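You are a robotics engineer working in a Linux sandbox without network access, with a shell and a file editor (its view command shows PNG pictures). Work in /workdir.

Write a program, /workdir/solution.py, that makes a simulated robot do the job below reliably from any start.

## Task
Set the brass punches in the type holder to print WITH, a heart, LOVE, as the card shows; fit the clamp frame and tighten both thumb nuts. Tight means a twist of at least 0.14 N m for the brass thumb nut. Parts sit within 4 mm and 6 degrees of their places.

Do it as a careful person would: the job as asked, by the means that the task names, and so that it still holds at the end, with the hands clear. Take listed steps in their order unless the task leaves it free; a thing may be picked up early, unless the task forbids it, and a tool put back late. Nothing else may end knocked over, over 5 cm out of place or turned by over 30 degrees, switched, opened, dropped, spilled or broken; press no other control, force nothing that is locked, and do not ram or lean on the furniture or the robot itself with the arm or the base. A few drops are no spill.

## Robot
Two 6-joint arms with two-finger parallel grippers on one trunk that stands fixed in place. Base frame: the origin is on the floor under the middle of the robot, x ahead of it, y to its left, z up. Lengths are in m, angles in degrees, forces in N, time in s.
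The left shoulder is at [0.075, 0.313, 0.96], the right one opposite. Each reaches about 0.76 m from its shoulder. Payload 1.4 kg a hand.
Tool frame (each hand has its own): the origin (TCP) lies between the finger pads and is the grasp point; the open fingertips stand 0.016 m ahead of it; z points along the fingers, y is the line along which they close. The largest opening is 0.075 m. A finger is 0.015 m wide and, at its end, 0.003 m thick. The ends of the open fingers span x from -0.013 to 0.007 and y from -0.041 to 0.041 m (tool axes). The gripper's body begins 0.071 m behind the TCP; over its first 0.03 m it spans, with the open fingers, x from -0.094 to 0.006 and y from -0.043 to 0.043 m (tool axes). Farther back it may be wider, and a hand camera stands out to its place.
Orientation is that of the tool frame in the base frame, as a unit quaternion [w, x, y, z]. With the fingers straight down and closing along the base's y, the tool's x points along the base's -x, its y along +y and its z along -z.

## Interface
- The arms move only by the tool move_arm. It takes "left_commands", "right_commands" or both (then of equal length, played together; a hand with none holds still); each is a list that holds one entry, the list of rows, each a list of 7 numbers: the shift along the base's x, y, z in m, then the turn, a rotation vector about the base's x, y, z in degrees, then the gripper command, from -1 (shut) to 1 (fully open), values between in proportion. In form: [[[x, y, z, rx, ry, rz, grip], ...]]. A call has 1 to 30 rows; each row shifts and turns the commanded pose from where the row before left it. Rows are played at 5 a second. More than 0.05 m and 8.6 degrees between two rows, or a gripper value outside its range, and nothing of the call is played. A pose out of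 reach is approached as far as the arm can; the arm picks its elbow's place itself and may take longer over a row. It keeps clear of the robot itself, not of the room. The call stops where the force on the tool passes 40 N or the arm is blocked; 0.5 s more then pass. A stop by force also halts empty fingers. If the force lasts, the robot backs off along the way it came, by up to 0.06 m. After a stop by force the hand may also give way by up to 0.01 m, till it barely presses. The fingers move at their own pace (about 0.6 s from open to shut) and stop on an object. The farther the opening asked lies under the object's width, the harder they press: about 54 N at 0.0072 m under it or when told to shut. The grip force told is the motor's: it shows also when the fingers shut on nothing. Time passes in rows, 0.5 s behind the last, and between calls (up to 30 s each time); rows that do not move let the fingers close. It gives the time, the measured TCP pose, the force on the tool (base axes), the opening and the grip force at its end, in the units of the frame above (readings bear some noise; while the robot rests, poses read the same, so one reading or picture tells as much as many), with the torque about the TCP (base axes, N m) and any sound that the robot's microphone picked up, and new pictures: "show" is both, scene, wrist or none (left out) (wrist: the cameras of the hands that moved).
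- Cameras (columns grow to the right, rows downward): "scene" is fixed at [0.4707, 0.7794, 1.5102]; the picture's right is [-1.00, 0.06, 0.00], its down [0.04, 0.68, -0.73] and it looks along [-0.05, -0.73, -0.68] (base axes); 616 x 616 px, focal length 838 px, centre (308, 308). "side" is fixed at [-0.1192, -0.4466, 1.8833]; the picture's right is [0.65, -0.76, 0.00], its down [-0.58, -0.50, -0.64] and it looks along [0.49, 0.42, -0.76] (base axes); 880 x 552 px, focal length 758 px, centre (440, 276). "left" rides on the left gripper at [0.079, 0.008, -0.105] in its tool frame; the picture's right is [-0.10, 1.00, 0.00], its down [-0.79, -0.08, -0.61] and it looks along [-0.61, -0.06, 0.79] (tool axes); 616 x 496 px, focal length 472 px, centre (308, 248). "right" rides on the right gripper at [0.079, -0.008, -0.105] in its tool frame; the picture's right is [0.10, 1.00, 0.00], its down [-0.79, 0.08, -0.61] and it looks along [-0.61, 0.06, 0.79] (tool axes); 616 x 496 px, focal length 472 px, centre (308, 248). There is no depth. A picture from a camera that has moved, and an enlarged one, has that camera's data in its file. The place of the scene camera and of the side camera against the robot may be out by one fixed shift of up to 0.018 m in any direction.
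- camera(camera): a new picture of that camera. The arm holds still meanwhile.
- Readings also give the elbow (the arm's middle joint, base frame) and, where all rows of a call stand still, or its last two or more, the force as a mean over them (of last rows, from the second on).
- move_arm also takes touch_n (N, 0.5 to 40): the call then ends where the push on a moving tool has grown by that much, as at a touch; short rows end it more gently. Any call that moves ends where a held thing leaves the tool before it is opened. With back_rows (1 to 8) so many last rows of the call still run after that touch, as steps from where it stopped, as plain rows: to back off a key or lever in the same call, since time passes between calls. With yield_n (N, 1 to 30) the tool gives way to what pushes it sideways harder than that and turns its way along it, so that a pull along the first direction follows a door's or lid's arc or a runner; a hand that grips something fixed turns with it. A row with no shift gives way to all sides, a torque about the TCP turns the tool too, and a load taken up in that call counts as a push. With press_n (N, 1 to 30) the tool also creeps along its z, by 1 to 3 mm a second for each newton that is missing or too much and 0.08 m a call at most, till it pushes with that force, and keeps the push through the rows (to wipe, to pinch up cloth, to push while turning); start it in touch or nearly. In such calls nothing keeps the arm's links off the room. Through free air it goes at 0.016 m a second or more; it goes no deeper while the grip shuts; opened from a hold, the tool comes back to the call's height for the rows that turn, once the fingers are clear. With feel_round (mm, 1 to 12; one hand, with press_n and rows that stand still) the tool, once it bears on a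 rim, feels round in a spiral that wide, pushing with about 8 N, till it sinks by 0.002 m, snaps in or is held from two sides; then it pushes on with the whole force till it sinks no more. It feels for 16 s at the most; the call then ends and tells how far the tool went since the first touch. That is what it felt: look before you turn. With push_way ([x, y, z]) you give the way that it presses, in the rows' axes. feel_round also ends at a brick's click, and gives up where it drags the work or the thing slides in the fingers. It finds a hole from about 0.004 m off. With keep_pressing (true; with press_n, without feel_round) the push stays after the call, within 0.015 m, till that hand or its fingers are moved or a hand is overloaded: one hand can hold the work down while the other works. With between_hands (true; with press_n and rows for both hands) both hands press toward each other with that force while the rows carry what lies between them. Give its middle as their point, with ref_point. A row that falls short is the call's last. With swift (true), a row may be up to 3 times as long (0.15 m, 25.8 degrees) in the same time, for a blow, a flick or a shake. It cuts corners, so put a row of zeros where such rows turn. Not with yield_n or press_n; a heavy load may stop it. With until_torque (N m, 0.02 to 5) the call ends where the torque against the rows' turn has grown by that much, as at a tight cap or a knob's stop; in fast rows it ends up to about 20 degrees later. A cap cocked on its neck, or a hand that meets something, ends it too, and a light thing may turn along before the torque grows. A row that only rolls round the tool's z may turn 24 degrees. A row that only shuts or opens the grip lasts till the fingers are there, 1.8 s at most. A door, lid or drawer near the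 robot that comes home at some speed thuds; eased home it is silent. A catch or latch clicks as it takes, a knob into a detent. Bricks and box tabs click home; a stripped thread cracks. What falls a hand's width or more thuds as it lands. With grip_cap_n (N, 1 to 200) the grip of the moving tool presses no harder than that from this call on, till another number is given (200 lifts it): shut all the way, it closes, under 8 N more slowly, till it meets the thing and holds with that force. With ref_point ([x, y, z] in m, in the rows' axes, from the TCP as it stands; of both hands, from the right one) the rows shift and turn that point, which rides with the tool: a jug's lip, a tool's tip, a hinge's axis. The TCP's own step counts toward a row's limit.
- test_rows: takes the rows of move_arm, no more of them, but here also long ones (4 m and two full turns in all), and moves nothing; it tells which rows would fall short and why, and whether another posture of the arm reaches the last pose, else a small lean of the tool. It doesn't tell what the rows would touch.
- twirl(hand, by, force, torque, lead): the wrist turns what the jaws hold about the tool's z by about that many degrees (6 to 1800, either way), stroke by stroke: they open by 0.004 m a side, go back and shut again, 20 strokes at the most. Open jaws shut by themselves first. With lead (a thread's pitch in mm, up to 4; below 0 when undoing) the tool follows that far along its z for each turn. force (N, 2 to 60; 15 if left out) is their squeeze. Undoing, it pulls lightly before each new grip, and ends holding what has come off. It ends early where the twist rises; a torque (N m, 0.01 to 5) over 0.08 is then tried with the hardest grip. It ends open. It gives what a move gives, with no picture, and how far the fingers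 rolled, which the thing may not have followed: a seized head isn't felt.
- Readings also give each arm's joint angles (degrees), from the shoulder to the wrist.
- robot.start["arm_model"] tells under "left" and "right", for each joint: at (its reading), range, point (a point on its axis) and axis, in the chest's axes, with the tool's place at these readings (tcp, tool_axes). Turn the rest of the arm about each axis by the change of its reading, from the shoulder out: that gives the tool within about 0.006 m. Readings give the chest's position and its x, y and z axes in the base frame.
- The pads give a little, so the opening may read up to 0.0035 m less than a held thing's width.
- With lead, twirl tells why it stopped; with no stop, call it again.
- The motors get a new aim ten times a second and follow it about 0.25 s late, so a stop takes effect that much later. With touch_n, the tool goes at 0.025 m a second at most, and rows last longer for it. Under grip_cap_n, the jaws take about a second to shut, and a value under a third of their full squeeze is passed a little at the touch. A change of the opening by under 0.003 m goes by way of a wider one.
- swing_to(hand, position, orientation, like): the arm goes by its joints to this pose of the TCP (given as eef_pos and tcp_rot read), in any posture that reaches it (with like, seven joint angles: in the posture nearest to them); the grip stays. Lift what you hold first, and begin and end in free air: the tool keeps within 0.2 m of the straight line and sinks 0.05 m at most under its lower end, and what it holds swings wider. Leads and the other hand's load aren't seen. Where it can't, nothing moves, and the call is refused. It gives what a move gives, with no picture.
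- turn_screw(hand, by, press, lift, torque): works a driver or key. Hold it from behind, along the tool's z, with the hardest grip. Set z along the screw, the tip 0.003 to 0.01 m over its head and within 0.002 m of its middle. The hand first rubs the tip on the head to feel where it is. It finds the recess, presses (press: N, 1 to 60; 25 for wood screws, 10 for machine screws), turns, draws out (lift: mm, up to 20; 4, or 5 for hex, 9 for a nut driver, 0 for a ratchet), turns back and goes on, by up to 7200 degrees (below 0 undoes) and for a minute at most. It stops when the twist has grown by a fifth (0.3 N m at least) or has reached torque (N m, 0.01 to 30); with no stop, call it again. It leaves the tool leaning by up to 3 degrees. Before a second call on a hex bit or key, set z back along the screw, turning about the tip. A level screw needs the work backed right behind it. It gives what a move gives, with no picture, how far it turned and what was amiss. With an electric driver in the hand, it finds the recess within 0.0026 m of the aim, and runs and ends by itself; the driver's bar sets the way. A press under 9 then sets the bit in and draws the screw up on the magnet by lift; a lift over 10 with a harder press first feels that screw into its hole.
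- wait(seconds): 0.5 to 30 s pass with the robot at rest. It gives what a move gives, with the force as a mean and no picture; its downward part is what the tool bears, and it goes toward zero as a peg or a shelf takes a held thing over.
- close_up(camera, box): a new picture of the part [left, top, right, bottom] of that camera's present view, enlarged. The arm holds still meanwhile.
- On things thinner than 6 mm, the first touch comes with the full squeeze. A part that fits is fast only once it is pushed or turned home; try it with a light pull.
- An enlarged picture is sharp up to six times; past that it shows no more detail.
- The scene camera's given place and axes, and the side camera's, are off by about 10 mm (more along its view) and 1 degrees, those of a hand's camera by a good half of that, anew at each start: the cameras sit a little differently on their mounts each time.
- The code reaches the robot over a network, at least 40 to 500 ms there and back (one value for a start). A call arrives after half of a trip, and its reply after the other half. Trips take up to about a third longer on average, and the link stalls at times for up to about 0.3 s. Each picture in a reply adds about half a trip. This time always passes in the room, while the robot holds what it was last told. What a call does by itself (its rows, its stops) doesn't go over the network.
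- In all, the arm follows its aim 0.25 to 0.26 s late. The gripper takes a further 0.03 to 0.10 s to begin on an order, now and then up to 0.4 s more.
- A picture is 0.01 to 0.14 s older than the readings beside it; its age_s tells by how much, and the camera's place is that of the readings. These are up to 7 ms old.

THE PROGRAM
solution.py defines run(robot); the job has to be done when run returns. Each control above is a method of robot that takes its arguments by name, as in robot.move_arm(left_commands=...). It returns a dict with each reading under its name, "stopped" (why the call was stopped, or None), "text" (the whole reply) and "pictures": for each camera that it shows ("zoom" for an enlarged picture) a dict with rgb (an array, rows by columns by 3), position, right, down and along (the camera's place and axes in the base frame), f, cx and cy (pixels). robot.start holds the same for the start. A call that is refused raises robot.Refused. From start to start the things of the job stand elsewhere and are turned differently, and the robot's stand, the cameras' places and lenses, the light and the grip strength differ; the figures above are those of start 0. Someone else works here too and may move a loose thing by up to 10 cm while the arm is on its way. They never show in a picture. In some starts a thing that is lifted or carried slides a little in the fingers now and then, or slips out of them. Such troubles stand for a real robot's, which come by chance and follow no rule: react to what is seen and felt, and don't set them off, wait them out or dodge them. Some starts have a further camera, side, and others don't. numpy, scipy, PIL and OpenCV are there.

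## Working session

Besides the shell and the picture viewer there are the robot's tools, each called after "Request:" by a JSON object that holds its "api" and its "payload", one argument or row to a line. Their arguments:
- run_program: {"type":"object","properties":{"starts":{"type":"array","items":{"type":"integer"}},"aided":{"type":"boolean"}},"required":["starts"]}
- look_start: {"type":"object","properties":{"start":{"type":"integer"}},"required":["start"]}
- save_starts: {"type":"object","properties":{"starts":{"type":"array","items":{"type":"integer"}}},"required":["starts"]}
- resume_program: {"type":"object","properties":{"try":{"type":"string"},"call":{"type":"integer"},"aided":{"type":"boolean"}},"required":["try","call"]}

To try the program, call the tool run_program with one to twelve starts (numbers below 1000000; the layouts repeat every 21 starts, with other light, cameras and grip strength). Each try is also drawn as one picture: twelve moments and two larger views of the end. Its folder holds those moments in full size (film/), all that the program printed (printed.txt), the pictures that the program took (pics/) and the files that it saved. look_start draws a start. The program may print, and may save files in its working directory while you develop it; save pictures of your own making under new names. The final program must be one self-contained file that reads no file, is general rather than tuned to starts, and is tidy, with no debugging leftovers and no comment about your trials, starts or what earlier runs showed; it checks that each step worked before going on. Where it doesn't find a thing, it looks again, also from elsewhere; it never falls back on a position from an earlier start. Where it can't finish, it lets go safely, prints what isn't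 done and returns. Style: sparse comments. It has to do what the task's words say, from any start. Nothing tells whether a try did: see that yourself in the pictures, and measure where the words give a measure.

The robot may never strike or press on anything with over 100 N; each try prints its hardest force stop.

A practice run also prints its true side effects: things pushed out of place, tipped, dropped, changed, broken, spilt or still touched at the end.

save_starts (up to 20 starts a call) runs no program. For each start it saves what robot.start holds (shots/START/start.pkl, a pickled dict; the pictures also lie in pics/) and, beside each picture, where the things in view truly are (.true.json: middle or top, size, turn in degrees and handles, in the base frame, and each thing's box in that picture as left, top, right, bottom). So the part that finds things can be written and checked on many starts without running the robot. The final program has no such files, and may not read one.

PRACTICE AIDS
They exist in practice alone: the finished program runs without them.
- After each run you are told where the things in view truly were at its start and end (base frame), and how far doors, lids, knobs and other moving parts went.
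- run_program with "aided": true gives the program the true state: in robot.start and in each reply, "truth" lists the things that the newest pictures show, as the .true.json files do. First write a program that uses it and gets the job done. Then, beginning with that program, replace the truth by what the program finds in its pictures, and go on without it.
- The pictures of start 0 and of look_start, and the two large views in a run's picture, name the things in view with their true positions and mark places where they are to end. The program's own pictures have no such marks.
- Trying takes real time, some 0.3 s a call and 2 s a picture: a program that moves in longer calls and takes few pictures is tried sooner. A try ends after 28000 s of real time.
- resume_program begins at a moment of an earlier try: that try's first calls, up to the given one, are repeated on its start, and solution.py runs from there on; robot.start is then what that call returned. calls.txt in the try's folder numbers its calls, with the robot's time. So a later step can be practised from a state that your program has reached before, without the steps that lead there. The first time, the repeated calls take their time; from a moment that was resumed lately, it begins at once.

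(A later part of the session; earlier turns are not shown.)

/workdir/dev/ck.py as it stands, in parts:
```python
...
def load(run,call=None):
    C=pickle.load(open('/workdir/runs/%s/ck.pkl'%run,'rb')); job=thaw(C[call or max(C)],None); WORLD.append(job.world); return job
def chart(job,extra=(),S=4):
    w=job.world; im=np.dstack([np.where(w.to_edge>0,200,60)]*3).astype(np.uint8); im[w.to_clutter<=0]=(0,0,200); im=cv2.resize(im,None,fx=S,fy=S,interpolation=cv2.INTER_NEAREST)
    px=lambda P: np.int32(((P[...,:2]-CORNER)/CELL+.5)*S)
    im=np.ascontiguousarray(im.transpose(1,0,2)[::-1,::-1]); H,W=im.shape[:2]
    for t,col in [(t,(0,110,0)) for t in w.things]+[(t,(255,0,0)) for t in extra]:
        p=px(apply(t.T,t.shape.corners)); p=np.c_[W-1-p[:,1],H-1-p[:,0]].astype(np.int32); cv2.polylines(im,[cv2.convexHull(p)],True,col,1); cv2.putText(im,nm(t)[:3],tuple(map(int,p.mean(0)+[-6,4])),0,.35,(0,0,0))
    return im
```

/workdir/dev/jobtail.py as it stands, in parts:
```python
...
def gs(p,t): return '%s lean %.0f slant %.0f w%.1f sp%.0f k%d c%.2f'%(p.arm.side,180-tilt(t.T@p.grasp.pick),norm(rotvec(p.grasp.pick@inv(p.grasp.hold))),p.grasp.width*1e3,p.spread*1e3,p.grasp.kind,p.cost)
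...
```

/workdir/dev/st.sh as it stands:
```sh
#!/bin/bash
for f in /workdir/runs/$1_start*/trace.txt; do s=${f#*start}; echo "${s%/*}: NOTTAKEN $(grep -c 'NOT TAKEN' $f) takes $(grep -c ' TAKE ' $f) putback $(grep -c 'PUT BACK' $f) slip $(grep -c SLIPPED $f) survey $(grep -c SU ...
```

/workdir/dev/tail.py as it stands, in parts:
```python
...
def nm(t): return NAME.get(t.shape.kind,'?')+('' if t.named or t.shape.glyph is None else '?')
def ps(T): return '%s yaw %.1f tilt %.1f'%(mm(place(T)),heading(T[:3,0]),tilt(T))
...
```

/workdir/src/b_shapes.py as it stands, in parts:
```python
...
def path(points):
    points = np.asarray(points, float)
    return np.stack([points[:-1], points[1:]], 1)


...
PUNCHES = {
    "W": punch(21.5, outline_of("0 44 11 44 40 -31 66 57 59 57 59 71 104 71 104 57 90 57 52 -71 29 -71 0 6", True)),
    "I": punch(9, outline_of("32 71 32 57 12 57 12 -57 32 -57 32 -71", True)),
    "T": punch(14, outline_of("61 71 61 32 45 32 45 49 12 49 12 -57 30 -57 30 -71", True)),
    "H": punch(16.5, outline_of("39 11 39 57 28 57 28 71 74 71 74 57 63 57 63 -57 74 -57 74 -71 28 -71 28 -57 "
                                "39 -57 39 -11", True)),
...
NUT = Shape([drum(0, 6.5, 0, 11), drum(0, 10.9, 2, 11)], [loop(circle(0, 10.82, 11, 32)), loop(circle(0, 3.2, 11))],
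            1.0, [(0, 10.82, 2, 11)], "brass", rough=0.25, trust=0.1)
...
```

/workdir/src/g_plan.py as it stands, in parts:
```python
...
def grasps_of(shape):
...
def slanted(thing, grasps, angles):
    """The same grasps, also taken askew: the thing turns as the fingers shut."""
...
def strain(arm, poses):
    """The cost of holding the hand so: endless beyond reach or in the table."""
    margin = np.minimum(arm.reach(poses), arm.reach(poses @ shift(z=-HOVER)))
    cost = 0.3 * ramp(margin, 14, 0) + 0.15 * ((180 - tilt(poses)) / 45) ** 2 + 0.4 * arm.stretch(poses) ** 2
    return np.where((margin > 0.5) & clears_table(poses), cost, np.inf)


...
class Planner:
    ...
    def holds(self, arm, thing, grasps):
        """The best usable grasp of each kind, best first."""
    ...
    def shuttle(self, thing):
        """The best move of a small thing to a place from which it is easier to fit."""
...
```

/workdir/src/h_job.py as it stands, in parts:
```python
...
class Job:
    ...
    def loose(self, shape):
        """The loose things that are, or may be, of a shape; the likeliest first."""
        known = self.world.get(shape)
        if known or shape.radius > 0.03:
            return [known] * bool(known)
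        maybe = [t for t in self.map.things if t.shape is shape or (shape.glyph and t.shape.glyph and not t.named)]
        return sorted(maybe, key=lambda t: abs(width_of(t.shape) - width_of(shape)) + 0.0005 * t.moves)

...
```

Request:
{"api": "run_program", "payload": {
  "starts": [35,36,39,40,41,22,50,52,45,47,1024,1029],
  "aided": true
}}

```text
start 35: the program ran to its end; ended at 1227 s after 786 calls; force stops 0; side effects: none; picture: runs/034_start35/film.png
truly, at the start (base frame, m): type holder middle [0.528, -0.161, 0.775], turned -86.0 degrees; letter w punch middle [0.347, 0.099, 0.772], turned 76.0 degrees; letter i punch middle [0.491, 0.206, 0.772], turned 4.0 degrees; letter t punch middle [0.584, 0.114, 0.772], turned -171.0 degrees; letter h punch middle [0.571, 0.188, 0.772], turned -77.0 degrees; heart punch middle [0.532, -0.017, 0.782], turned -116.0 degrees; letter l punch middle [0.379, -0.088, 0.772], turned -35.0 degrees; letter o punch middle [0.377, -0.138, 0.772], turned 52.0 degrees; letter v punch middle [0.479, 0.125, 0.783], turned 175.0 degrees; letter e punch middle [0.454, 0.177, 0.772], turned -92.0 degrees; clamp frame middle [0.454, -0.184, 0.774], turned -91.0 degrees; brass thumb nut middle [0.402, -0.351, 0.765], turned 44.0 degrees; brass thumb nut middle [0.385, -0.41, 0.765], turned 92.0 degrees; frame rest middle [0.454, -0.184, 0.766], turned -91.0 degrees; setting card middle [0.49, -0.389, 0.815], turned -92.0 degrees; letter n punch middle [0.468, 0.031, 0.78], turned -90.0 degrees
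truly, at the end (base frame, m): type holder middle [0.376, -0.179, 0.775], turned -91.0 degrees; letter w punch middle [0.375, -0.236, 0.782], turned -91.0 degrees; letter i punch middle [0.376, -0.221, 0.782], turned -92.0 degrees; letter t punch middle [0.376, -0.21, 0.782], turned -91.0 degrees; letter h punch middle [0.376, -0.194, 0.782], turned 89.0 degrees; heart punch middle [0.377, -0.178, 0.782], turned -91.0 degrees; letter l punch middle [0.377, -0.164, 0.782], turned -91.0 degrees; letter o punch middle [0.377, -0.149, 0.782], turned 89.0 degrees; letter v punch middle [0.378, -0.133, 0.782], turned -91.0 degrees; letter e punch middle [0.378, -0.119, 0.782], turned -91.0 degrees; clamp frame middle [0.377, -0.179, 0.778], turned -91.0 degrees; brass thumb nut middle [0.379, -0.079, 0.786], turned -3.0 degrees; brass thumb nut middle [0.374, -0.279, 0.786], turned -103.0 degrees; setting card middle [0.49, -0.389, 0.815], turned -92.0 degrees; frame rest middle [0.454, -0.184, 0.766], turned -91.0 degrees; letter a punch middle [0.53, 0.107, 0.78], turned -90.0 degrees
cwd /workdir/runs/034_start35
The type is set and both nuts are tight.
calls 786 pics 133 t 1226.6 cpu 110

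start 36: the program ran to its end; ended at 1354 s after 735 calls; force stops 0; side effects: none; picture: runs/034_start36/film.png
truly, at the start (base frame, m): type holder middle [0.567, -0.125, 0.775], turned -94.0 degrees; letter w punch middle [0.4, 0.16, 0.771], turned -15.0 degrees; letter i punch middle [0.458, 0.25, 0.772], turned -108.0 degrees; letter t punch middle [0.417, 0.001, 0.772], turned 35.0 degrees; letter h punch middle [0.633, 0.034, 0.772], turned -74.0 degrees; heart punch middle [0.416, 0.083, 0.778], turned -114.0 degrees; letter l punch middle [0.42, -0.045, 0.772], turned -137.0 degrees; letter o punch middle [0.527, 0.262, 0.772], turned -15.0 degrees; letter v punch middle [0.569, 0.211, 0.772], turned 12.0 degrees; letter e punch middle [0.416, 0.198, 0.766], turned -56.0 degrees; clamp frame middle [0.482, -0.115, 0.774], turned -88.0 degrees; brass thumb nut middle [0.478, -0.357, 0.765], turned 80.0 degrees; brass thumb nut middle [0.421, -0.242, 0.765], turned 38.0 degrees; frame rest middle [0.482, -0.115, 0.766], turned -88.0 degrees; setting card middle [0.596, -0.349, 0.815], turned -92.0 degrees; letter n punch middle [0.518, 0.081, 0.78], turned -90.0 degrees
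truly, at the end (base frame, m): type holder middle [0.417, -0.316, 0.775], turned -86.0 degrees; letter w punch middle [0.422, -0.374, 0.782], turned -86.0 degrees; letter i punch middle [0.421, -0.358, 0.782], turned 94.0 degrees; letter t punch middle [0.42, -0.347, 0.782], turned -86.0 degrees; letter h punch middle [0.419, -0.332, 0.782], turned -86.0 degrees; heart punch middle [0.417, -0.316, 0.782], turned -86.0 degrees; letter l punch middle [0.417, -0.302, 0.782], turned -86.0 degrees; letter o punch middle [0.415, -0.287, 0.782], turned 94.0 degrees; letter v punch middle [0.414, -0.271, 0.782], turned -86.0 degrees; letter e punch middle [0.414, -0.257, 0.782], turned -86.0 degrees; clamp frame middle [0.418, -0.316, 0.778], turned -87.0 degrees; brass thumb nut middle [0.424, -0.416, 0.786], turned -79.0 degrees; brass thumb nut middle [0.411, -0.216, 0.786], turned -131.0 degrees; setting card middle [0.596, -0.349, 0.815], turned -92.0 degrees; frame rest middle [0.482, -0.115, 0.766], turned -88.0 degrees; letter a punch middle [0.58, 0.157, 0.78], turned -90.0 degrees
cwd /workdir/runs/034_start36
The type is set and both nuts are tight.
calls 735 pics 138 t 1354.0 cpu 169

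start 39: the program ran to its end; ended at 1474 s after 719 calls; force stops 0; side effects: none; picture: runs/034_start39/film.png
truly, at the start (base frame, m): type holder middle [0.53, -0.122, 0.775], turned -90.0 degrees; letter w punch middle [0.58, 0.045, 0.772], turned 171.0 degrees; letter i punch middle [0.422, 0.145, 0.783], turned 129.0 degrees; letter t punch middle [0.382, -0.055, 0.772], turned -172.0 degrees; letter h punch middle [0.405, 0.204, 0.772], turned 124.0 degrees; heart punch middle [0.354, -0.01, 0.772], turned -53.0 degrees; letter l punch middle [0.478, 0.253, 0.772], turned -35.0 degrees; letter o punch middle [0.483, -0.061, 0.772], turned 0.0 degrees; letter v punch middle [0.549, 0.28, 0.772], turned -47.0 degrees; letter e punch middle [0.345, 0.115, 0.772], turned -59.0 degrees; clamp frame middle [0.43, -0.122, 0.774], turned -90.0 degrees; brass thumb nut middle [0.581, -0.234, 0.765], turned -63.0 degrees; brass thumb nut middle [0.393, -0.348, 0.765], turned 40.0 degrees; frame rest middle [0.43, -0.122, 0.766], turned -90.0 degrees; setting card middle [0.498, -0.35, 0.815], turned -91.0 degrees; letter n punch middle [0.468, 0.081, 0.78], turned -90.0 degrees
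truly, at the end (base frame, m): type holder middle [0.362, -0.197, 0.775], turned -90.0 degrees; letter w punch middle [0.362, -0.255, 0.782], turned -90.0 degrees; letter i punch middle [0.363, -0.239, 0.782], turned 90.0 degrees; letter t punch middle [0.363, -0.228, 0.782], turned -90.0 degrees; letter h punch middle [0.362, -0.212, 0.782], turned 90.0 degrees; heart punch middle [0.363, -0.196, 0.782], turned -90.0 degrees; letter l punch middle [0.363, -0.182, 0.782], turned -90.0 degrees; letter o punch middle [0.363, -0.167, 0.782], turned -90.0 degrees; letter v punch middle [0.363, -0.151, 0.782], turned -90.0 degrees; letter e punch middle [0.363, -0.137, 0.782], turned -90.0 degrees; clamp frame middle [0.363, -0.198, 0.778], turned -91.0 degrees; brass thumb nut middle [0.363, -0.097, 0.786], turned -74.0 degrees; brass thumb nut middle [0.362, -0.297, 0.786], turned 147.0 degrees; setting card middle [0.498, -0.35, 0.815], turned -91.0 degrees; frame rest middle [0.43, -0.122, 0.766], turned -90.0 degrees; letter a punch middle [0.53, 0.157, 0.78], turned -90.0 degrees
cwd /workdir/runs/034_start39
The type is set and both nuts are tight.
calls 719 pics 144 t 1474.3 cpu 148

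start 40: the program ran to its end; ended at 686 s after 354 calls; force stops 0; side effects: none; picture: runs/034_start40/film.png
truly, at the start (base frame, m): type holder middle [0.53, -0.022, 0.775], turned -90.0 degrees; letter w punch middle [0.581, 0.015, 0.772], turned 93.0 degrees; letter i punch middle [0.37, 0.332, 0.772], turned 63.0 degrees; letter t punch middle [0.481, 0.056, 0.772], turned -142.0 degrees; letter h punch middle [0.48, -0.031, 0.772], turned 173.0 degrees; heart punch middle [0.604, 0.115, 0.768], turned -175.0 degrees; letter l punch middle [0.384, 0.245, 0.777], turned 53.0 degrees; letter o punch middle [0.488, 0.246, 0.78], turned 162.0 degrees; letter v punch middle [0.372, 0.064, 0.772], turned 78.0 degrees; letter e punch middle [0.369, 0.01, 0.772], turned 41.0 degrees; clamp frame middle [0.43, -0.022, 0.774], turned -90.0 degrees; brass thumb nut middle [0.343, -0.04, 0.765], turned 54.0 degrees; brass thumb nut middle [0.422, -0.217, 0.765], turned 26.0 degrees; frame rest middle [0.43, -0.022, 0.766], turned -90.0 degrees; letter n punch middle [0.481, 0.184, 0.78], turned -98.0 degrees; setting card middle [0.5, -0.235, 0.815], turned -95.0 degrees
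truly, at the end (base frame, m): type holder middle [0.363, -0.202, 0.775], turned -85.0 degrees; letter w punch middle [0.369, -0.259, 0.782], turned -85.0 degrees; letter i punch middle [0.367, -0.244, 0.782], turned -85.0 degrees; letter t punch middle [0.366, -0.233, 0.782], turned -85.0 degrees; letter h punch middle [0.365, -0.217, 0.782], turned 95.0 degrees; heart punch middle [0.604, 0.115, 0.768], turned -175.0 degrees; letter l punch middle [0.384, 0.245, 0.777], turned 53.0 degrees; letter o punch middle [0.488, 0.246, 0.78], turned 162.0 degrees; letter v punch middle [0.372, 0.064, 0.772], turned 78.0 degrees; letter e punch middle [0.369, 0.01, 0.772], turned 41.0 degrees; clamp frame middle [0.43, -0.022, 0.774], turned -90.0 degrees; brass thumb nut middle [0.343, -0.04, 0.765], turned 54.0 degrees; brass thumb nut middle [0.422, -0.217, 0.765], turned 26.0 degrees; setting card middle [0.5, -0.235, 0.815], turned -95.0 degrees; type board middle [0.483, 0.203, 0.765], turned -98.0 degrees; letter n punch middle [0.481, 0.184, 0.78], turned -98.0 degrees
cwd /workdir/runs/034_start40
Stopped: a part cannot be taken where it lies.
Not done: the punches heart L O V E, the clamp frame, 2 of the nuts.
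calls 354 pics 123 t 685.9 cpu 114

start 41: the program ran to its end; ended at 1088 s after 581 calls; force stops 0; side effects: none; picture: runs/034_start41/film.png
truly, at the start (base frame, m): type holder middle [0.561, 0.015, 0.775], turned -92.0 degrees; letter w punch middle [0.351, 0.263, 0.772], turned -40.0 degrees; letter i punch middle [0.58, 0.162, 0.772], turned 47.0 degrees; letter t punch middle [0.363, 0.357, 0.767], turned 90.0 degrees; letter h punch middle [0.446, 0.399, 0.772], turned 137.0 degrees; heart punch middle [0.578, 0.379, 0.772], turned 11.0 degrees; letter l punch middle [0.396, 0.42, 0.772], turned -10.0 degrees; letter o punch middle [0.504, 0.17, 0.783], turned -125.0 degrees; letter v punch middle [0.589, 0.266, 0.772], turned -11.0 degrees; letter e punch middle [0.437, 0.144, 0.766], turned 99.0 degrees; clamp frame middle [0.454, 0.01, 0.774], turned -92.0 degrees; brass thumb nut middle [0.397, -0.116, 0.765], turned -44.0 degrees; brass thumb nut middle [0.387, -0.022, 0.765], turned 77.0 degrees; frame rest middle [0.454, 0.01, 0.766], turned -92.0 degrees; letter n punch middle [0.468, 0.231, 0.78], turned -90.0 degrees; type board middle [0.468, 0.25, 0.765], turned -90.0 degrees
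truly, at the end (base frame, m): type holder middle [0.38, -0.173, 0.775], turned -89.0 degrees; letter w punch middle [0.381, -0.231, 0.782], turned -89.0 degrees; letter i punch middle [0.381, -0.215, 0.782], turned -90.0 degrees; letter t punch middle [0.381, -0.204, 0.782], turned -90.0 degrees; letter h punch middle [0.381, -0.189, 0.782], turned -90.0 degrees; heart punch middle [0.381, -0.172, 0.782], turned -90.0 degrees; letter l punch middle [0.38, -0.158, 0.782], turned -90.0 degrees; letter o punch middle [0.38, -0.144, 0.782], turned 90.0 degrees; letter v punch middle [0.464, 0.153, 0.767], turned 149.0 degrees; letter e punch middle [0.453, -0.265, 0.772], turned 90.0 degrees; clamp frame middle [0.454, 0.01, 0.774], turned -92.0 degrees; brass thumb nut middle [0.445, -0.189, 0.765], turned 29.0 degrees; brass thumb nut middle [0.387, -0.022, 0.765], turned 77.0 degrees; type board middle [0.468, 0.25, 0.765], turned -90.0 degrees; letter n punch middle [0.468, 0.231, 0.78], turned -90.0 degrees; letter a punch middle [0.53, 0.307, 0.78], turned -90.0 degrees
cwd /workdir/runs/034_start41
Stopped: a part cannot be taken where it lies.
Not done: the punches V E, the clamp frame, 2 of the nuts.
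calls 581 pics 150 t 1088.0 cpu 117

start 22: the program ran to its end; ended at 1275 s after 748 calls; force stops 0; side effects: none; picture: runs/034_start22/film.png
truly, at the start (base frame, m): type holder middle [0.476, -0.111, 0.775], turned 76.0 degrees; letter w punch middle [0.338, 0.228, 0.772], turned -92.0 degrees; letter i punch middle [0.298, 0.162, 0.772], turned -170.0 degrees; letter t punch middle [0.502, 0.239, 0.772], turned 32.0 degrees; letter h punch middle [0.417, 0.142, 0.782], turned 116.0 degrees; heart punch middle [0.455, 0.272, 0.772], turned 20.0 degrees; letter l punch middle [0.332, 0.171, 0.783], turned 28.0 degrees; letter o punch middle [0.376, 0.036, 0.783], turned 38.0 degrees; letter v punch middle [0.297, 0.022, 0.772], turned 113.0 degrees; letter e punch middle [0.434, 0.219, 0.772], turned 173.0 degrees; clamp frame middle [0.349, -0.13, 0.774], turned -92.0 degrees; brass thumb nut middle [0.574, -0.041, 0.765], turned -87.0 degrees; brass thumb nut middle [0.324, -0.345, 0.765], turned -121.0 degrees; frame rest middle [0.349, -0.13, 0.766], turned -92.0 degrees; letter n punch middle [0.418, 0.081, 0.78], turned -90.0 degrees; setting card middle [0.49, -0.344, 0.815], turned -90.0 degrees
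truly, at the end (base frame, m): type holder middle [0.396, -0.267, 0.775], turned 77.0 degrees; letter w punch middle [0.383, -0.323, 0.782], turned -103.0 degrees; letter i punch middle [0.387, -0.308, 0.782], turned 77.0 degrees; letter t punch middle [0.389, -0.297, 0.782], turned -103.0 degrees; letter h punch middle [0.393, -0.282, 0.782], turned 77.0 degrees; heart punch middle [0.396, -0.267, 0.782], turned -103.0 degrees; letter l punch middle [0.399, -0.253, 0.782], turned -103.0 degrees; letter o punch middle [0.403, -0.239, 0.782], turned 77.0 degrees; letter v punch middle [0.406, -0.223, 0.782], turned -103.0 degrees; letter e punch middle [0.41, -0.209, 0.782], turned -102.0 degrees; clamp frame middle [0.396, -0.267, 0.778], turned -103.0 degrees; brass thumb nut middle [0.419, -0.169, 0.786], turned 147.0 degrees; brass thumb nut middle [0.374, -0.365, 0.786], turned 120.0 degrees; setting card middle [0.49, -0.344, 0.815], turned -90.0 degrees; frame rest middle [0.349, -0.13, 0.766], turned -92.0 degrees; letter a punch middle [0.48, 0.157, 0.78], turned -90.0 degrees
cwd /workdir/runs/034_start22
The type is set and both nuts are tight.
calls 748 pics 157 t 1275.4 cpu 201

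start 50: the program ran to its end; ended at 1479 s after 718 calls; force stops 0; side effects: none; picture: runs/034_start50/film.png
truly, at the start (base frame, m): type holder middle [0.456, -0.083, 0.775], turned 95.0 degrees; letter w punch middle [0.307, 0.025, 0.772], turned -166.0 degrees; letter i punch middle [0.407, 0.248, 0.772], turned 30.0 degrees; letter t punch middle [0.442, 0.069, 0.783], turned 166.0 degrees; letter h punch middle [0.308, 0.119, 0.772], turned 17.0 degrees; heart punch middle [0.5, 0.28, 0.772], turned -101.0 degrees; letter l punch middle [0.351, 0.133, 0.782], turned -133.0 degrees; letter o punch middle [0.317, 0.265, 0.772], turned -179.0 degrees; letter v punch middle [0.364, 0.244, 0.772], turned 98.0 degrees; letter e punch middle [0.363, 0.347, 0.772], turned -122.0 degrees; clamp frame middle [0.38, -0.072, 0.774], turned -90.0 degrees; brass thumb nut middle [0.343, -0.229, 0.765], turned 50.0 degrees; brass thumb nut middle [0.548, 0.018, 0.765], turned 98.0 degrees; frame rest middle [0.38, -0.072, 0.766], turned -90.0 degrees; letter n punch middle [0.418, 0.131, 0.78], turned -90.0 degrees; type board middle [0.418, 0.15, 0.765], turned -90.0 degrees
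truly, at the end (base frame, m): type holder middle [0.312, -0.067, 0.775], turned 89.0 degrees; letter w punch middle [0.312, -0.124, 0.782], turned -91.0 degrees; letter i punch middle [0.312, -0.109, 0.782], turned -91.0 degrees; letter t punch middle [0.312, -0.097, 0.782], turned -91.0 degrees; letter h punch middle [0.312, -0.082, 0.782], turned 89.0 degrees; heart punch middle [0.313, -0.066, 0.782], turned -91.0 degrees; letter l punch middle [0.313, -0.052, 0.782], turned -91.0 degrees; letter o punch middle [0.313, -0.037, 0.782], turned 89.0 degrees; letter v punch middle [0.313, -0.021, 0.782], turned -91.0 degrees; letter e punch middle [0.313, -0.007, 0.782], turned -91.0 degrees; clamp frame middle [0.313, -0.067, 0.778], turned -91.0 degrees; brass thumb nut middle [0.311, -0.167, 0.786], turned -39.0 degrees; brass thumb nut middle [0.314, 0.034, 0.786], turned -168.0 degrees; setting card middle [0.486, -0.296, 0.815], turned -95.0 degrees; letter a punch middle [0.48, 0.207, 0.78], turned -90.0 degrees; type board middle [0.418, 0.15, 0.765], turned -90.0 degrees
cwd /workdir/runs/034_start50
The type is set and both nuts are tight.
calls 718 pics 139 t 1478.9 cpu 139

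start 52: the program ran to its end; ended at 1421 s after 793 calls; force stops 0; side effects: none; picture: runs/034_start52/film.png
truly, at the start (base frame, m): type holder middle [0.519, -0.069, 0.775], turned -90.0 degrees; letter w punch middle [0.515, 0.3, 0.772], turned 101.0 degrees; letter i punch middle [0.562, 0.288, 0.772], turned -13.0 degrees; letter t punch middle [0.589, -0.02, 0.772], turned -15.0 degrees; letter h punch middle [0.447, 0.089, 0.783], turned 118.0 degrees; heart punch middle [0.354, 0.078, 0.772], turned -128.0 degrees; letter l punch middle [0.426, 0.251, 0.772], turned -169.0 degrees; letter o punch middle [0.342, 0.175, 0.771], turned 88.0 degrees; letter v punch middle [0.407, 0.293, 0.772], turned -93.0 degrees; letter e punch middle [0.467, 0.275, 0.772], turned -49.0 degrees; clamp frame middle [0.442, -0.081, 0.774], turned -91.0 degrees; brass thumb nut middle [0.372, -0.07, 0.765], turned -41.0 degrees; brass thumb nut middle [0.388, -0.27, 0.765], turned 169.0 degrees; frame rest middle [0.442, -0.081, 0.766], turned -91.0 degrees; setting card middle [0.531, -0.293, 0.815], turned -90.0 degrees; letter n punch middle [0.468, 0.131, 0.78], turned -90.0 degrees
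truly, at the end (base frame, m): type holder middle [0.368, -0.072, 0.775], turned -91.0 degrees; letter w punch middle [0.367, -0.13, 0.782], turned -91.0 degrees; letter i punch middle [0.367, -0.115, 0.782], turned 89.0 degrees; letter t punch middle [0.367, -0.103, 0.782], turned -91.0 degrees; letter h punch middle [0.368, -0.088, 0.782], turned 89.0 degrees; heart punch middle [0.368, -0.072, 0.782], turned -91.0 degrees; letter l punch middle [0.368, -0.058, 0.782], turned -91.0 degrees; letter o punch middle [0.368, -0.043, 0.782], turned -91.0 degrees; letter v punch middle [0.368, -0.027, 0.782], turned -91.0 degrees; letter e punch middle [0.369, -0.013, 0.782], turned -91.0 degrees; clamp frame middle [0.368, -0.073, 0.778], turned -91.0 degrees; brass thumb nut middle [0.369, 0.028, 0.786], turned 148.0 degrees; brass thumb nut middle [0.366, -0.173, 0.786], turned 83.0 degrees; setting card middle [0.531, -0.293, 0.815], turned -90.0 degrees; letter a punch middle [0.53, 0.207, 0.78], turned -90.0 degrees; type board middle [0.468, 0.15, 0.765], turned -90.0 degrees
cwd /workdir/runs/034_start52
The type is set and both nuts are tight.
calls 793 pics 145 t 1420.4 cpu 122

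start 45: the program ran to its end; ended at 1413 s after 771 calls; force stops 0; side effects: none; picture: runs/034_start45/film.png
truly, at the start (base frame, m): type holder middle [0.598, -0.09, 0.775], turned 83.0 degrees; letter w punch middle [0.559, 0.32, 0.772], turned -2.0 degrees; letter i punch middle [0.445, -0.084, 0.772], turned -59.0 degrees; letter t punch middle [0.625, 0.134, 0.772], turned -11.0 degrees; letter h punch middle [0.516, 0.314, 0.772], turned -166.0 degrees; heart punch middle [0.39, 0.057, 0.772], turned -68.0 degrees; letter l punch middle [0.461, 0.34, 0.772], turned -180.0 degrees; letter o punch middle [0.497, 0.174, 0.783], turned 90.0 degrees; letter v punch middle [0.505, 0.224, 0.783], turned 161.0 degrees; letter e punch middle [0.427, -0.023, 0.772], turned -81.0 degrees; clamp frame middle [0.508, -0.083, 0.774], turned -95.0 degrees; brass thumb nut middle [0.501, -0.238, 0.765], turned 107.0 degrees; brass thumb nut middle [0.428, -0.191, 0.765], turned -3.0 degrees; frame rest middle [0.508, -0.083, 0.766], turned -95.0 degrees; setting card middle [0.59, -0.294, 0.815], turned -90.0 degrees; letter n punch middle [0.518, 0.131, 0.78], turned -90.0 degrees
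truly, at the end (base frame, m): type holder middle [0.42, -0.229, 0.775], turned 90.0 degrees; letter w punch middle [0.42, -0.287, 0.782], turned -90.0 degrees; letter i punch middle [0.421, -0.272, 0.782], turned -90.0 degrees; letter t punch middle [0.421, -0.26, 0.782], turned -90.0 degrees; letter h punch middle [0.42, -0.245, 0.782], turned -90.0 degrees; heart punch middle [0.42, -0.229, 0.782], turned -90.0 degrees; letter l punch middle [0.461, 0.34, 0.772], turned -180.0 degrees; letter o punch middle [0.497, 0.174, 0.783], turned 90.0 degrees; letter v punch middle [0.412, 0.033, 0.772], turned -29.0 degrees; letter e punch middle [0.427, -0.023, 0.772], turned -81.0 degrees; clamp frame middle [0.508, -0.083, 0.774], turned -95.0 degrees; brass thumb nut middle [0.487, -0.238, 0.765], turned 92.0 degrees; brass thumb nut middle [0.481, -0.297, 0.765], turned 68.0 degrees; setting card middle [0.538, -0.356, 0.815], turned -86.0 degrees; type board middle [0.518, 0.15, 0.765], turned -90.0 degrees; letter n punch middle [0.518, 0.131, 0.78], turned -90.0 degrees
cwd /workdir/runs/034_start45
Stopped: a part cannot be taken where it lies.
Not done: the punches L O V E, the clamp frame, 2 of the nuts.
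calls 771 pics 334 t 1412.7 cpu 371

start 47: the program ran to its end; ended at 1159 s after 719 calls; force stops 0; side effects: none; picture: runs/034_start47/film.png
truly, at the start (base frame, m): type holder middle [0.64, -0.122, 0.775], turned -104.0 degrees; letter w punch middle [0.555, 0.215, 0.772], turned -97.0 degrees; letter i punch middle [0.689, 0.157, 0.772], turned -142.0 degrees; letter t punch middle [0.441, 0.208, 0.772], turned 21.0 degrees; letter h punch middle [0.655, 0.228, 0.772], turned -157.0 degrees; heart punch middle [0.601, 0.041, 0.783], turned -178.0 degrees; letter l punch middle [0.533, 0.149, 0.783], turned -142.0 degrees; letter o punch middle [0.589, 0.298, 0.772], turned 172.0 degrees; letter v punch middle [0.465, 0.261, 0.772], turned -39.0 degrees; letter e punch middle [0.465, 0.098, 0.766], turned 179.0 degrees; clamp frame middle [0.526, -0.114, 0.774], turned -88.0 degrees; brass thumb nut middle [0.466, -0.097, 0.765], turned 149.0 degrees; brass thumb nut middle [0.511, -0.262, 0.765], turned 171.0 degrees; frame rest middle [0.526, -0.114, 0.766], turned -88.0 degrees; letter n punch middle [0.568, 0.081, 0.78], turned -90.0 degrees; type board middle [0.568, 0.1, 0.765], turned -90.0 degrees
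truly, at the end (base frame, m): type holder middle [0.446, -0.239, 0.775], turned -90.0 degrees; letter w punch middle [0.446, -0.296, 0.782], turned -90.0 degrees; letter i punch middle [0.446, -0.281, 0.782], turned -90.0 degrees; letter t punch middle [0.446, -0.269, 0.782], turned -90.0 degrees; letter h punch middle [0.446, -0.254, 0.782], turned 90.0 degrees; heart punch middle [0.446, -0.238, 0.782], turned -90.0 degrees; letter l punch middle [0.446, -0.224, 0.782], turned -90.0 degrees; letter o punch middle [0.445, -0.209, 0.782], turned -90.0 degrees; letter v punch middle [0.446, -0.193, 0.782], turned -90.0 degrees; letter e punch middle [0.445, -0.179, 0.782], turned -90.0 degrees; clamp frame middle [0.446, -0.239, 0.778], turned -90.0 degrees; brass thumb nut middle [0.445, -0.139, 0.786], turned 143.0 degrees; brass thumb nut middle [0.446, -0.339, 0.786], turned -14.0 degrees; setting card middle [0.626, -0.335, 0.815], turned -82.0 degrees; frame rest middle [0.526, -0.114, 0.766], turned -88.0 degrees
cwd /workdir/runs/034_start47
The type is set and both nuts are tight.
calls 719 pics 146 t 1159.0 cpu 142

start 1024: the program ran to its end; ended at 2346 s after 1345 calls; force stops 1, the hardest at 42 N; side effects: none; picture: runs/034_start1024/film.png
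truly, at the start (base frame, m): type holder middle [0.586, -0.024, 0.775], turned -88.0 degrees; letter w punch middle [0.412, 0.107, 0.772], turned 26.0 degrees; letter i punch middle [0.451, 0.335, 0.772], turned -101.0 degrees; letter t punch middle [0.518, 0.354, 0.772], turned -39.0 degrees; letter h punch middle [0.629, 0.188, 0.772], turned 154.0 degrees; heart punch middle [0.414, 0.03, 0.772], turned -16.0 degrees; letter l punch middle [0.574, 0.319, 0.772], turned 163.0 degrees; letter o punch middle [0.633, 0.271, 0.772], turned -107.0 degrees; letter v punch middle [0.424, 0.39, 0.772], turned 156.0 degrees; letter e punch middle [0.544, 0.119, 0.783], turned 5.0 degrees; clamp frame middle [0.481, -0.034, 0.774], turned -85.0 degrees; brass thumb nut middle [0.449, -0.217, 0.765], turned 46.0 degrees; brass thumb nut middle [0.457, -0.276, 0.765], turned -153.0 degrees; letter n punch middle [0.518, 0.181, 0.78], turned -90.0 degrees; type board middle [0.518, 0.2, 0.765], turned -90.0 degrees; frame rest middle [0.481, -0.034, 0.766], turned -85.0 degrees
truly, at the end (base frame, m): type holder middle [0.393, -0.11, 0.775], turned -90.0 degrees; letter w punch middle [0.394, -0.168, 0.782], turned -90.0 degrees; letter i punch middle [0.393, -0.153, 0.782], turned 90.0 degrees; letter t punch middle [0.393, -0.141, 0.782], turned -90.0 degrees; letter h punch middle [0.393, -0.126, 0.782], turned -90.0 degrees; heart punch middle [0.393, -0.11, 0.782], turned -90.0 degrees; letter l punch middle [0.393, -0.096, 0.782], turned -90.0 degrees; letter o punch middle [0.393, -0.081, 0.782], turned 90.0 degrees; letter v punch middle [0.393, -0.065, 0.782], turned -90.0 degrees; letter e punch middle [0.393, -0.051, 0.782], turned -90.0 degrees; clamp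 frame middle [0.394, -0.111, 0.778], turned -90.0 degrees; brass thumb nut middle [0.393, -0.21, 0.792], turned -56.0 degrees; brass thumb nut middle [0.425, -0.218, 0.77], turned -89.0 degrees; type board middle [0.518, 0.2, 0.765], turned -90.0 degrees; letter n punch middle [0.518, 0.181, 0.78], turned -90.0 degrees; setting card middle [0.595, -0.245, 0.815], turned -83.0 degrees
cwd /workdir/runs/034_start1024
Stopped: a part is nowhere to be seen.
Not done: 2 of the nuts.
calls 1345 pics 464 t 2345.7 cpu 604

start 1029: the program ran to its end; ended at 1539 s after 843 calls; force stops 0; side effects: type heart on the floor; picture: runs/034_start1029/film.png
truly, at the start (base frame, m): type holder middle [0.653, -0.033, 0.775], turned -92.0 degrees; letter w punch middle [0.486, 0.035, 0.772], turned 25.0 degrees; letter i punch middle [0.544, 0.3, 0.764], turned 102.0 degrees; letter t punch middle [0.46, 0.216, 0.772], turned -91.0 degrees; letter h punch middle [0.495, 0.157, 0.783], turned 78.0 degrees; heart punch middle [0.686, 0.246, 0.772], turned -48.0 degrees; letter l punch middle [0.533, 0.344, 0.772], turned -162.0 degrees; letter o punch middle [0.682, 0.143, 0.772], turned -15.0 degrees; letter v punch middle [0.614, 0.34, 0.772], turned 82.0 degrees; letter e punch middle [0.451, 0.236, 0.766], turned -117.0 degrees; clamp frame middle [0.559, -0.036, 0.774], turned -94.0 degrees; brass thumb nut middle [0.492, -0.052, 0.765], turned 175.0 degrees; brass thumb nut middle [0.489, -0.165, 0.765], turned -24.0 degrees; setting card middle [0.634, -0.248, 0.815], turned -95.0 degrees
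truly, at the end (base frame, m): type holder middle [0.462, -0.195, 0.775], turned -90.0 degrees; letter w punch middle [0.462, -0.253, 0.782], turned -90.0 degrees; letter i punch middle [0.462, -0.237, 0.782], turned -90.0 degrees; letter t punch middle [0.462, -0.226, 0.782], turned -90.0 degrees; letter h punch middle [0.462, -0.211, 0.782], turned -90.0 degrees; heart punch middle [0.307, -0.106, 0.008], turned -52.0 degrees; letter l punch middle [0.533, 0.344, 0.772], turned -162.0 degrees; letter o punch middle [0.682, 0.143, 0.772], turned -15.0 degrees; letter v punch middle [0.614, 0.34, 0.772], turned 82.0 degrees; letter e punch middle [0.451, 0.236, 0.766], turned -148.0 degrees; clamp frame middle [0.559, -0.036, 0.774], turned -94.0 degrees; brass thumb nut middle [0.492, -0.052, 0.765], turned 175.0 degrees; brass thumb nut middle [0.442, -0.027, 0.765], turned -104.0 degrees; type board middle [0.568, 0.2, 0.765], turned -90.0 degrees; letter n punch middle [0.567, 0.178, 0.782], turned -106.0 degrees; setting card middle [0.634, -0.248, 0.815], turned -95.0 degrees
cwd /workdir/runs/034_start1029
Stopped: a part is nowhere to be seen.
Not done: the punches heart L O V E, the clamp frame, 2 of the nuts.
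calls 843 pics 341 t 1538.6 cpu 306
```

```bash
cd /workdir; dev/st.sh 034; grep "TAKE\|TROUBLE\|SURVEY\|SLIP\| set " runs/034_start40/trace.txt | cut -c1-200 | tail -32
```

```text
1024: NOTTAKEN 5 takes 35 putback 3 slip 6 survey 23 trouble 11 failed 3 holdF 1 goF 5 strokes 0 nutmiss 0 pushes 71
1029: NOTTAKEN 2 takes 15 putback 0 slip 3 survey 20 trouble 8 failed 0 holdF 0 goF 1 strokes 0 nutmiss 0 pushes 23
22: NOTTAKEN 1 takes 22 putback 0 slip 0 survey 2 trouble 0 failed 0 holdF 0 goF 0 strokes 24 nutmiss 0 pushes 44
35: NOTTAKEN 1 takes 23 putback 0 slip 0 survey 1 trouble 0 failed 0 holdF 0 goF 1 strokes 23 nutmiss 0 pushes 67
36: NOTTAKEN 1 takes 23 putback 0 slip 0 survey 1 trouble 0 failed 0 holdF 0 goF 1 strokes 24 nutmiss 0 pushes 49
39: NOTTAKEN 0 takes 23 putback 2 slip 0 survey 1 trouble 0 failed 2 holdF 0 goF 1 strokes 23 nutmiss 0 pushes 51
40: NOTTAKEN 1 takes 11 putback 0 slip 0 survey 5 trouble 5 failed 0 holdF 0 goF 1 strokes 0 nutmiss 0 pushes 19
41: NOTTAKEN 1 takes 22 putback 0 slip 3 survey 6 trouble 8 failed 0 holdF 0 goF 0 strokes 0 nutmiss 0 pushes 37
45: NOTTAKEN 5 takes 16 putback 0 slip 0 survey 18 trouble 5 failed 0 holdF 1 goF 1 strokes 0 nutmiss 0 pushes 22
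47: NOTTAKEN 3 takes 25 putback 0 slip 0 survey 1 trouble 0 failed 0 holdF 2 goF 1 strokes 24 nutmiss 0 pushes 50
50: NOTTAKEN 0 takes 23 putback 0 slip 0 survey 1 trouble 0 failed 0 holdF 0 goF 0 strokes 23 nutmiss 0 pushes 50
52: NOTTAKEN 6 takes 29 putback 0 slip 0 survey 1 trouble 0 failed 0 holdF 0 goF 0 strokes 23 nutmiss 0 pushes 73
 12 p5      19 SURVEY
 59 p38    116 TAKE holder [531.9 -16.9 760. ] yaw -89.4 tilt 0.0 right lean 12 slant 0 w48.0 sp60 k1 c0.38 -> [ 368. -200.  760.] yaw -84.0 tilt 0.0
 75 p41    151 TAKE W [584.6  20.2 760. ] yaw 92.9 tilt 0.5 left lean 30 slant 0 w21.5 sp34 k270030 c0.98 -> [360. 115. 760.] yaw 135.0 tilt 0.0
 90 p44    181 TAKE W [359.1 115.9 760. ] yaw 136.5 tilt 0.4 right lean 0 slant 0 w18.0 sp30 k-1 c0.06 
108 p48    220   set W [54.1  0.   9.8] yaw 0.0 tilt 0.0
108 p48    220 TAKE I [370.4 336.6 760.1] yaw -116.9 tilt 0.1 left lean 0 slant 0 w9.0 sp21 k90000 c0.44 -> [349. 126. 760.] yaw 165.0 tilt 0.0
124 p51    249 TAKE I [348.2 125.4 760. ] yaw 164.3 tilt 0.1 right lean 0 slant 0 w18.0 sp30 k-181 c0.02 
145 p55    293   set I [41.8  0.   9.8] yaw 180.0 tilt 0.0
145 p55    293 TAKE T [483.8  60.5 760. ] yaw -141.5 tilt 0.0 left lean 6 slant 0 w14.0 sp26 k90006 c0.52 -> [338.  93. 760.] yaw 135.0 tilt 0.0
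152 p59    305   NOT TAKEN op 25.90
152 p59    305 TAKE T [521.5 -24.7 760. ] yaw -141.0 tilt 0.1 right lean 18 slant 0 w18.0 sp30 k180018 c1.49 -> [503. -94. 760.] yaw -165.0 tilt 0.0
170 p62    340 TAKE T [502.7 -94.6 759.9] yaw -165.8 tilt 0.0 right lean 12 slant 0 w18.0 sp30 k180012 c0.35 -> [ 426. -171.  760.] yaw -75.0 tilt 0.0
189 p65    377 TAKE T [ 426.2 -171.   759.9] yaw -74.9 tilt 0.1 right lean 0 slant 0 w18.0 sp30 k-1 c0.00 
210 p69    412   set T [29.8  0.   9.8] yaw 0.0 tilt 0.0
210 p69    412 TAKE H [484.3 -27.5 760. ] yaw -6.5 tilt 0.1 right lean 6 slant 0 w16.5 sp29 k90006 c0.19 -> [503. -72. 760.] yaw -45.0 tilt 0.0
225 p72    441 TAKE H [503.3 -72.1 760. ] yaw -45.3 tilt 0.0 right lean 0 slant 0 w18.0 sp30 k-1 c0.09 
248 p76    481   set H [15.5  0.   9.8] yaw 0.0 tilt 0.0
248 p76    481 TROUBLE a part cannot be taken where it lies
248 p76    481 SURVEY
275 p89    531 TROUBLE a part cannot be taken where it lies
275 p89    531 SURVEY
300 p100   580 TROUBLE a part cannot be taken where it lies
300 p100   580 SURVEY
325 p111   629 TROUBLE a part cannot be taken where it lies
325 p111   629 SURVEY
351 p123   678 TROUBLE a part cannot be taken where it lies
```

```bash
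cd /workdir && grep "TAKE\|TROUBLE\|SURVEY\|SLIP\| set " runs/034_start41/trace.txt | cut -c1-200 | tail -32; cat dev/ck.py dev/p1.py | head -70
```

```text
199 p58    382 TAKE T [ 451.5 -159.9  760. ] yaw 105.8 tilt 0.0 right lean 0 slant 0 w18.0 sp30 k-1 c0.00 
223 p62    424   set T [30.8  0.   9.8] yaw 0.0 tilt 0.0
223 p62    424 TAKE H [449.8 398.  760. ] yaw -43.1 tilt 0.1 left lean 0 slant 0 w16.5 sp29 k90000 c0.30 -> [382.  93. 760.] yaw 150.0 tilt 0.0
240 p65    459 TAKE H [382.5  93.3 759.9] yaw 149.6 tilt 0.0 right lean 0 slant 0 w18.0 sp30 k-181 c0.05 
268 p69    507   set H [15.7  0.   9.8] yaw 180.0 tilt 0.0
268 p69    507 TAKE heart [583.3 377.5 760. ] yaw 10.5 tilt 0.1 left lean 24 slant 0 w18.0 sp30 k24 c0.72 -> [525. -39. 760.] yaw -30.0 tilt 0.0
285 p72    541 TAKE heart [525.4 -40.3 760. ] yaw -30.2 tilt 0.1 right lean 0 slant 0 w18.0 sp30 k-1 c0.27 
310 p76    585   set heart [-0.4  0.   9.8] yaw 0.0 tilt 0.0
310 p76    585 TAKE L [399.1 419.1 760. ] yaw -9.7 tilt 0.1 left lean 0 slant 0 w18.0 sp30 k0 c0.35 -> [382. 104. 760.] yaw -15.0 tilt 0.0
327 p79    615 TAKE L [380.7 105.7 759.9] yaw -14.7 tilt 0.0 right lean 0 slant 0 w18.0 sp30 k-1 c0.09 
356 p83    664   set L [-14.4   0.    9.8] yaw 0.0 tilt 0.0
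356 p83    664 TAKE O [508.4 166.9 771. ] yaw -125.5 tilt 0.2 left lean 24 slant 0 w18.0 sp30 k180024 c0.64 -> [525. -39. 760.] yaw 150.0 tilt 0.0
379 p86    702 TAKE O [525.  -38.8 759.9] yaw 149.7 tilt 0.1 right lean 0 slant 0 w18.0 sp30 k-181 c0.26 
404 p90    746   set O [-29.1   0.    9.8] yaw 180.0 tilt 0.0
404 p90    746 TAKE V [593.8 263.2 760. ] yaw -10.7 tilt 0.1 left lean 24 slant 0 w18.0 sp30 k24 c0.71 -> [525. -39. 760.] yaw -30.0 tilt 0.0
416 p91    770 TROUBLE the left hand lost what it held
416 p91    770 SLIPPED/RECOVER left V op 0.00
419 p92    774 TAKE E? [439.3 152.6 766.5] yaw -24.7 tilt 89.9 right lean 36 slant 0 w18.0 sp30 k179946 c1.00 -> [ 459.  -270.   761.2] yaw 90.0 tilt 10.6
433 p95    805 SURVEY
438 p97    812 TAKE V [581.1 181.3 760. ] yaw 3.3 tilt 0.2 left lean 18 slant 0 w18.0 sp30 k18 c0.59 -> [371.  71. 760.] yaw -30.0 tilt 0.0
449 p98    835 TROUBLE the left hand lost what it held
449 p98    835 SLIPPED/RECOVER left V op 0.00
453 p100   838 TAKE nut [393.1  38.3 760. ] yaw -60.0 tilt 0.0 right lean 0 slant 0 w21.8 sp34 k62 c0.30 -> [ 448. -193.  760.] yaw 75.0 tilt 0.0
475 p103   885 TROUBLE a part cannot be taken where it lies
475 p103   885 SURVEY
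501 p115   932 TROUBLE a part cannot be taken where it lies
501 p115   932 SURVEY
527 p127   982 TROUBLE a part cannot be taken where it lies
527 p127   982 SURVEY
552 p138  1031 TROUBLE a part cannot be taken where it lies
552 p138  1031 SURVEY
578 p150  1080 TROUBLE a part cannot be taken where it lies
"g,job=load(run,call=None)"
import sys; sys.path[:0]=['/workdir/dev']
import dv,pickle,numpy as np,cv2
g={}; exec(compile(dv.build('/workdir/dev/tail.py','/workdir/dev/jobtail.py'),'sol','exec'),g); globals().update(g)
def load(run,call=None):
    C=pickle.load(open('/workdir/runs/%s/ck.pkl'%run,'rb')); job=thaw(C[call or max(C)],None); WORLD.append(job.world); return job
def chart(job,extra=(),S=4):
    w=job.world; im=np.dstack([np.where(w.to_edge>0,200,60)]*3).astype(np.uint8); im[w.to_clutter<=0]=(0,0,200); im=cv2.resize(im,None,fx=S,fy=S,interpolation=cv2.INTER_NEAREST)
    px=lambda P: np.int32(((P[...,:2]-CORNER)/CELL+.5)*S)
    im=np.ascontiguousarray(im.transpose(1,0,2)[::-1,::-1]); H,W=im.shape[:2]
    for t,col in [(t,(0,110,0)) for t in w.things]+[(t,(255,0,0)) for t in extra]:
        p=px(apply(t.T,t.shape.corners)); p=np.c_[W-1-p[:,1],H-1-p[:,0]].astype(np.int32); cv2.polylines(im,[cv2.convexHull(p)],True,col,1); cv2.putText(im,nm(t)[:3],tuple(map(int,p.mean(0)+[-6,4])),0,.35,(0,0,0))
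    return im
"offline planner test on the true layouts"
import sys; sys.path[:0]=['/workdir/dev']
from dv import *
KEY={'type holder':HOLDER,'clamp frame':FRAME,'brass thumb nut':NUT,'type board':BOARD,'setting card':CARD,'heart punch':PUNCHES['heart']}
KEY.update({'letter %s punch'%k.lower():v for k,v in PUNCHES.items()})
def layout(s,seed=0):
    rng=np.random.default_rng(seed+s); L={}
    for f in [f for q in (s,) for f in glob.glob('/workdir/shots/%d/pics/*.true.json'%q)]:
        for t in json.load(open(f))['things']: L[next((k for k in L if k[0]==t['name'] and (k[0]!='brass thumb nut' or norm(A(k[1])-t['centre'])<.02)),(t['name'],tuple(t['centre'])))]=t
    class R: start=pickle.load(open('/workdir/shots/%d/start.pkl'%s,'rb'))
    w=World(R)
    for t in L.values():
        sh=KEY.get(t['name'])
        if not sh: continue
        c=A(t['centre']); yaw=t['yaw']
        if sh in (HOLDER,FRAME): yaw=yaw%180-180
        R_=rot(yaw*Z)
        if t['tilt']>20: R_=rot(rng.uniform(0,360)*Z)@rot(t['tilt']*(X if t['tilt']>95 else Y))
        T=grounded(sh,pose(c-R_@sh.middle,R_),max(TABLE,t['foot_top_z'][0]))
        th=Thing(sh,T); th.named=t['tilt']<60; w.map.put(th,T)
        if sh is FRAME: w.rest=Thing(REST,T@shift(z=-.012))
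    n=w.get(PUNCHES['N']); b=w.get(BOARD)
    if not b and n: w.map.put(Thing(BOARD,None),flat(n.T[0,3],n.T[1,3]+.019,90))
    b=w.get(BOARD)
    if not b: w.map.put(Thing(BOARD,None),flat(w.get(HOLDER).T[0,3]-.06,w.get(HOLDER).T[1,3]+.22,90)); b=w.get(BOARD)
    bx,by=b.T[:2,3]
    for k,d in (('N',(0,-.019)),('F',(.062,-.02)),('A',(.06,.055))):
        if not w.get(PUNCHES[k]): th=Thing(PUNCHES[k],None); th.named=True; w.map.put(th,flat(bx+d[0],by+d[1],90,.768))
    for t in w.things:
        if small(t) and tilt(t.T)>20:
            c=t.middle; Ts=[about(c,turn(Z,a))@t.T for a in rng.uniform(0,360,40)]
            r=[w.room(apply(T,t.shape.dots[0]),[t]).min() for T in Ts]
            t.T=Ts[int(np.argmax(np.minimum(r,0.0005)))]
    if not w.get(CARD): w.map.put(Thing(CARD,None),flat(bx+.06,by-.44,-90))
    cx,cy=np.meshgrid(*(CORNER[k]+CELL*np.arange(CELLS[1-k]) for k in (0,1)))
    w.to_edge=np.clip(np.minimum(cx-(bx-.135),cy-(by-.55)),0,1); w.to_clutter=np.clip(bx+.15-cx,0,1)
    return w
def gs(p,t): 
    T=t.T@p.grasp.pick; return '%s%.0f°%s'%(p.arm.side[0],180-tilt(T),'' if abs(p.grasp.pick-p.grasp.hold).max()<1e-6 else 's%.0f'%norm(rotvec(p.grasp.pick@inv(p.grasp.hold))))
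def do_shuttle(pl,t,out):
    p=pl.shuttle(t)
    if not p: out.append('NONE'); return False
    out.append(gs(p,t)+'(%.1f)'%p.cost); T=p.release
    if tilt(T)<45: T=flat(*T[:2,3],heading(T[:3,0])); t.named=True
    t.T=T; return True
if __name__=='__main__':
  for s in map(int,sys.argv[1:]):
    w=layout(s)
    if not w: print(s,'no board'); continue
    pl=Planner(w); t0=time.time(); out=[]
    try: c=pl.choose_bench()
    except Exception as e: print(s,'BENCH',repr(e)); continue
    h=w.get(HOLDER); B=pl.bench.T
    out.append('b(%.2f %.2f) bench %.3f %.3f %.0f c%.1f'%(*w.get(BOARD).T[:2,3],*B[:2,3],heading(B[:3,0]),c))
    loose,m=pl.in_the_way(B[None])
    for t,k in zip(loose,m[0]):
        if k: out.append('clear '+NAME[t.shape]); do_shuttle(pl,t,out)
```

```bash
cd /workdir && cat > dev/why.py <<'E'
import sys; sys.path[:0]=['/workdir/dev']
from ck import *
run,name=sys.argv[1],sys.argv[2]; call=int(sys.argv[3]) if len(sys.argv)>3 else None
job=load(run,call); w=job.world; pl=job.planner
for t in w.map.things: print(nm(t),ps(t.T),t.moves,t.named)
t=job.loose(PUNCHES[name] if name in PUNCHES else NUT)[0]
gr=slanted(t,grasps_of(t.shape),(0,-12,12,-24,24))
for arm in w.arms.values():
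    c=strain(arm,t.T@gr.pick); print(arm.side,'reachable',np.isfinite(c).sum(),'of',len(c))
    H=pl.holds(arm,t,gr); print(len(H)); [print('  ',gs(p,t)) for p in H[:8]]
p=pl.shuttle(t); print(p and (gs(p,t),ps(p.release)))
im=chart(job,[t],6); cv2.imwrite('/workdir/v/m.png',im)
E
python dev/why.py 034_start40 heart; python dev/why.py 034_start41 V
```

```text
board [485.3 207.2 760. ] yaw 82.6 tilt 0.0 0 False
frame [433.7 -18.6 772. ] yaw -89.6 tilt 0.0 0 False
nut [346.5 -37.2 760. ] yaw -0.2 tilt 0.0 0 False
E [372.8  12.7 759.9] yaw 41.6 tilt 0.1 0 True
nut [ 427.2 -213.9  760. ] yaw 5.0 tilt 0.0 0 False
L [392.1 248.8 767. ] yaw 53.0 tilt 31.9 0 True
O [490.1 251.1 768.5] yaw 162.7 tilt 0.4 0 True
N [483.  188.4 768.5] yaw -97.5 tilt 0.4 0 True
A [554.4 256.  768.5] yaw -97.5 tilt 0.4 0 True
V [375.3  67.1 760. ] yaw 78.6 tilt 0.2 0 True
F [545.1 180.4 768.6] yaw -96.9 tilt 0.9 0 True
V? [595.2 121.3 767.7] yaw 8.7 tilt 90.0 0 False
card [ 510.  -230.9  760. ] yaw -94.2 tilt 0.0 0 False
holder [ 367.7 -199.8  760. ] yaw -84.1 tilt 0.0 0 False
left reachable 0 of 20090
0
right reachable 0 of 20090
0
None
board [472.2 247.2 760. ] yaw 89.8 tilt 0.0 0 False
frame [458.    6.6 772. ] yaw -91.9 tilt 0.0 0 False
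A [534.6 304.3 768.5] yaw -90.0 tilt 0.4 0 True
nut [391.  -26.  760.1] yaw 1.3 tilt 0.0 0 False
N [472.2 228.  768.5] yaw 90.3 tilt 0.2 0 True
F [534.9 228.1 768.6] yaw -90.0 tilt 1.0 0 True
card [ 549.1 -198.1  760. ] yaw -89.6 tilt 0.0 0 False
holder [ 383.8 -177.4  760. ] yaw -89.5 tilt 0.0 0 False
E [ 457.3 -270.2  760. ] yaw 89.6 tilt 0.1 1 True
V [478.4 143.4 767.5] yaw 162.1 tilt 90.1 0 True
nut [ 448.9 -192.9  760. ] yaw 74.6 tilt 0.0 2 False
left reachable 253 of 20090
0
right reachable 17 of 20090
0
None
```

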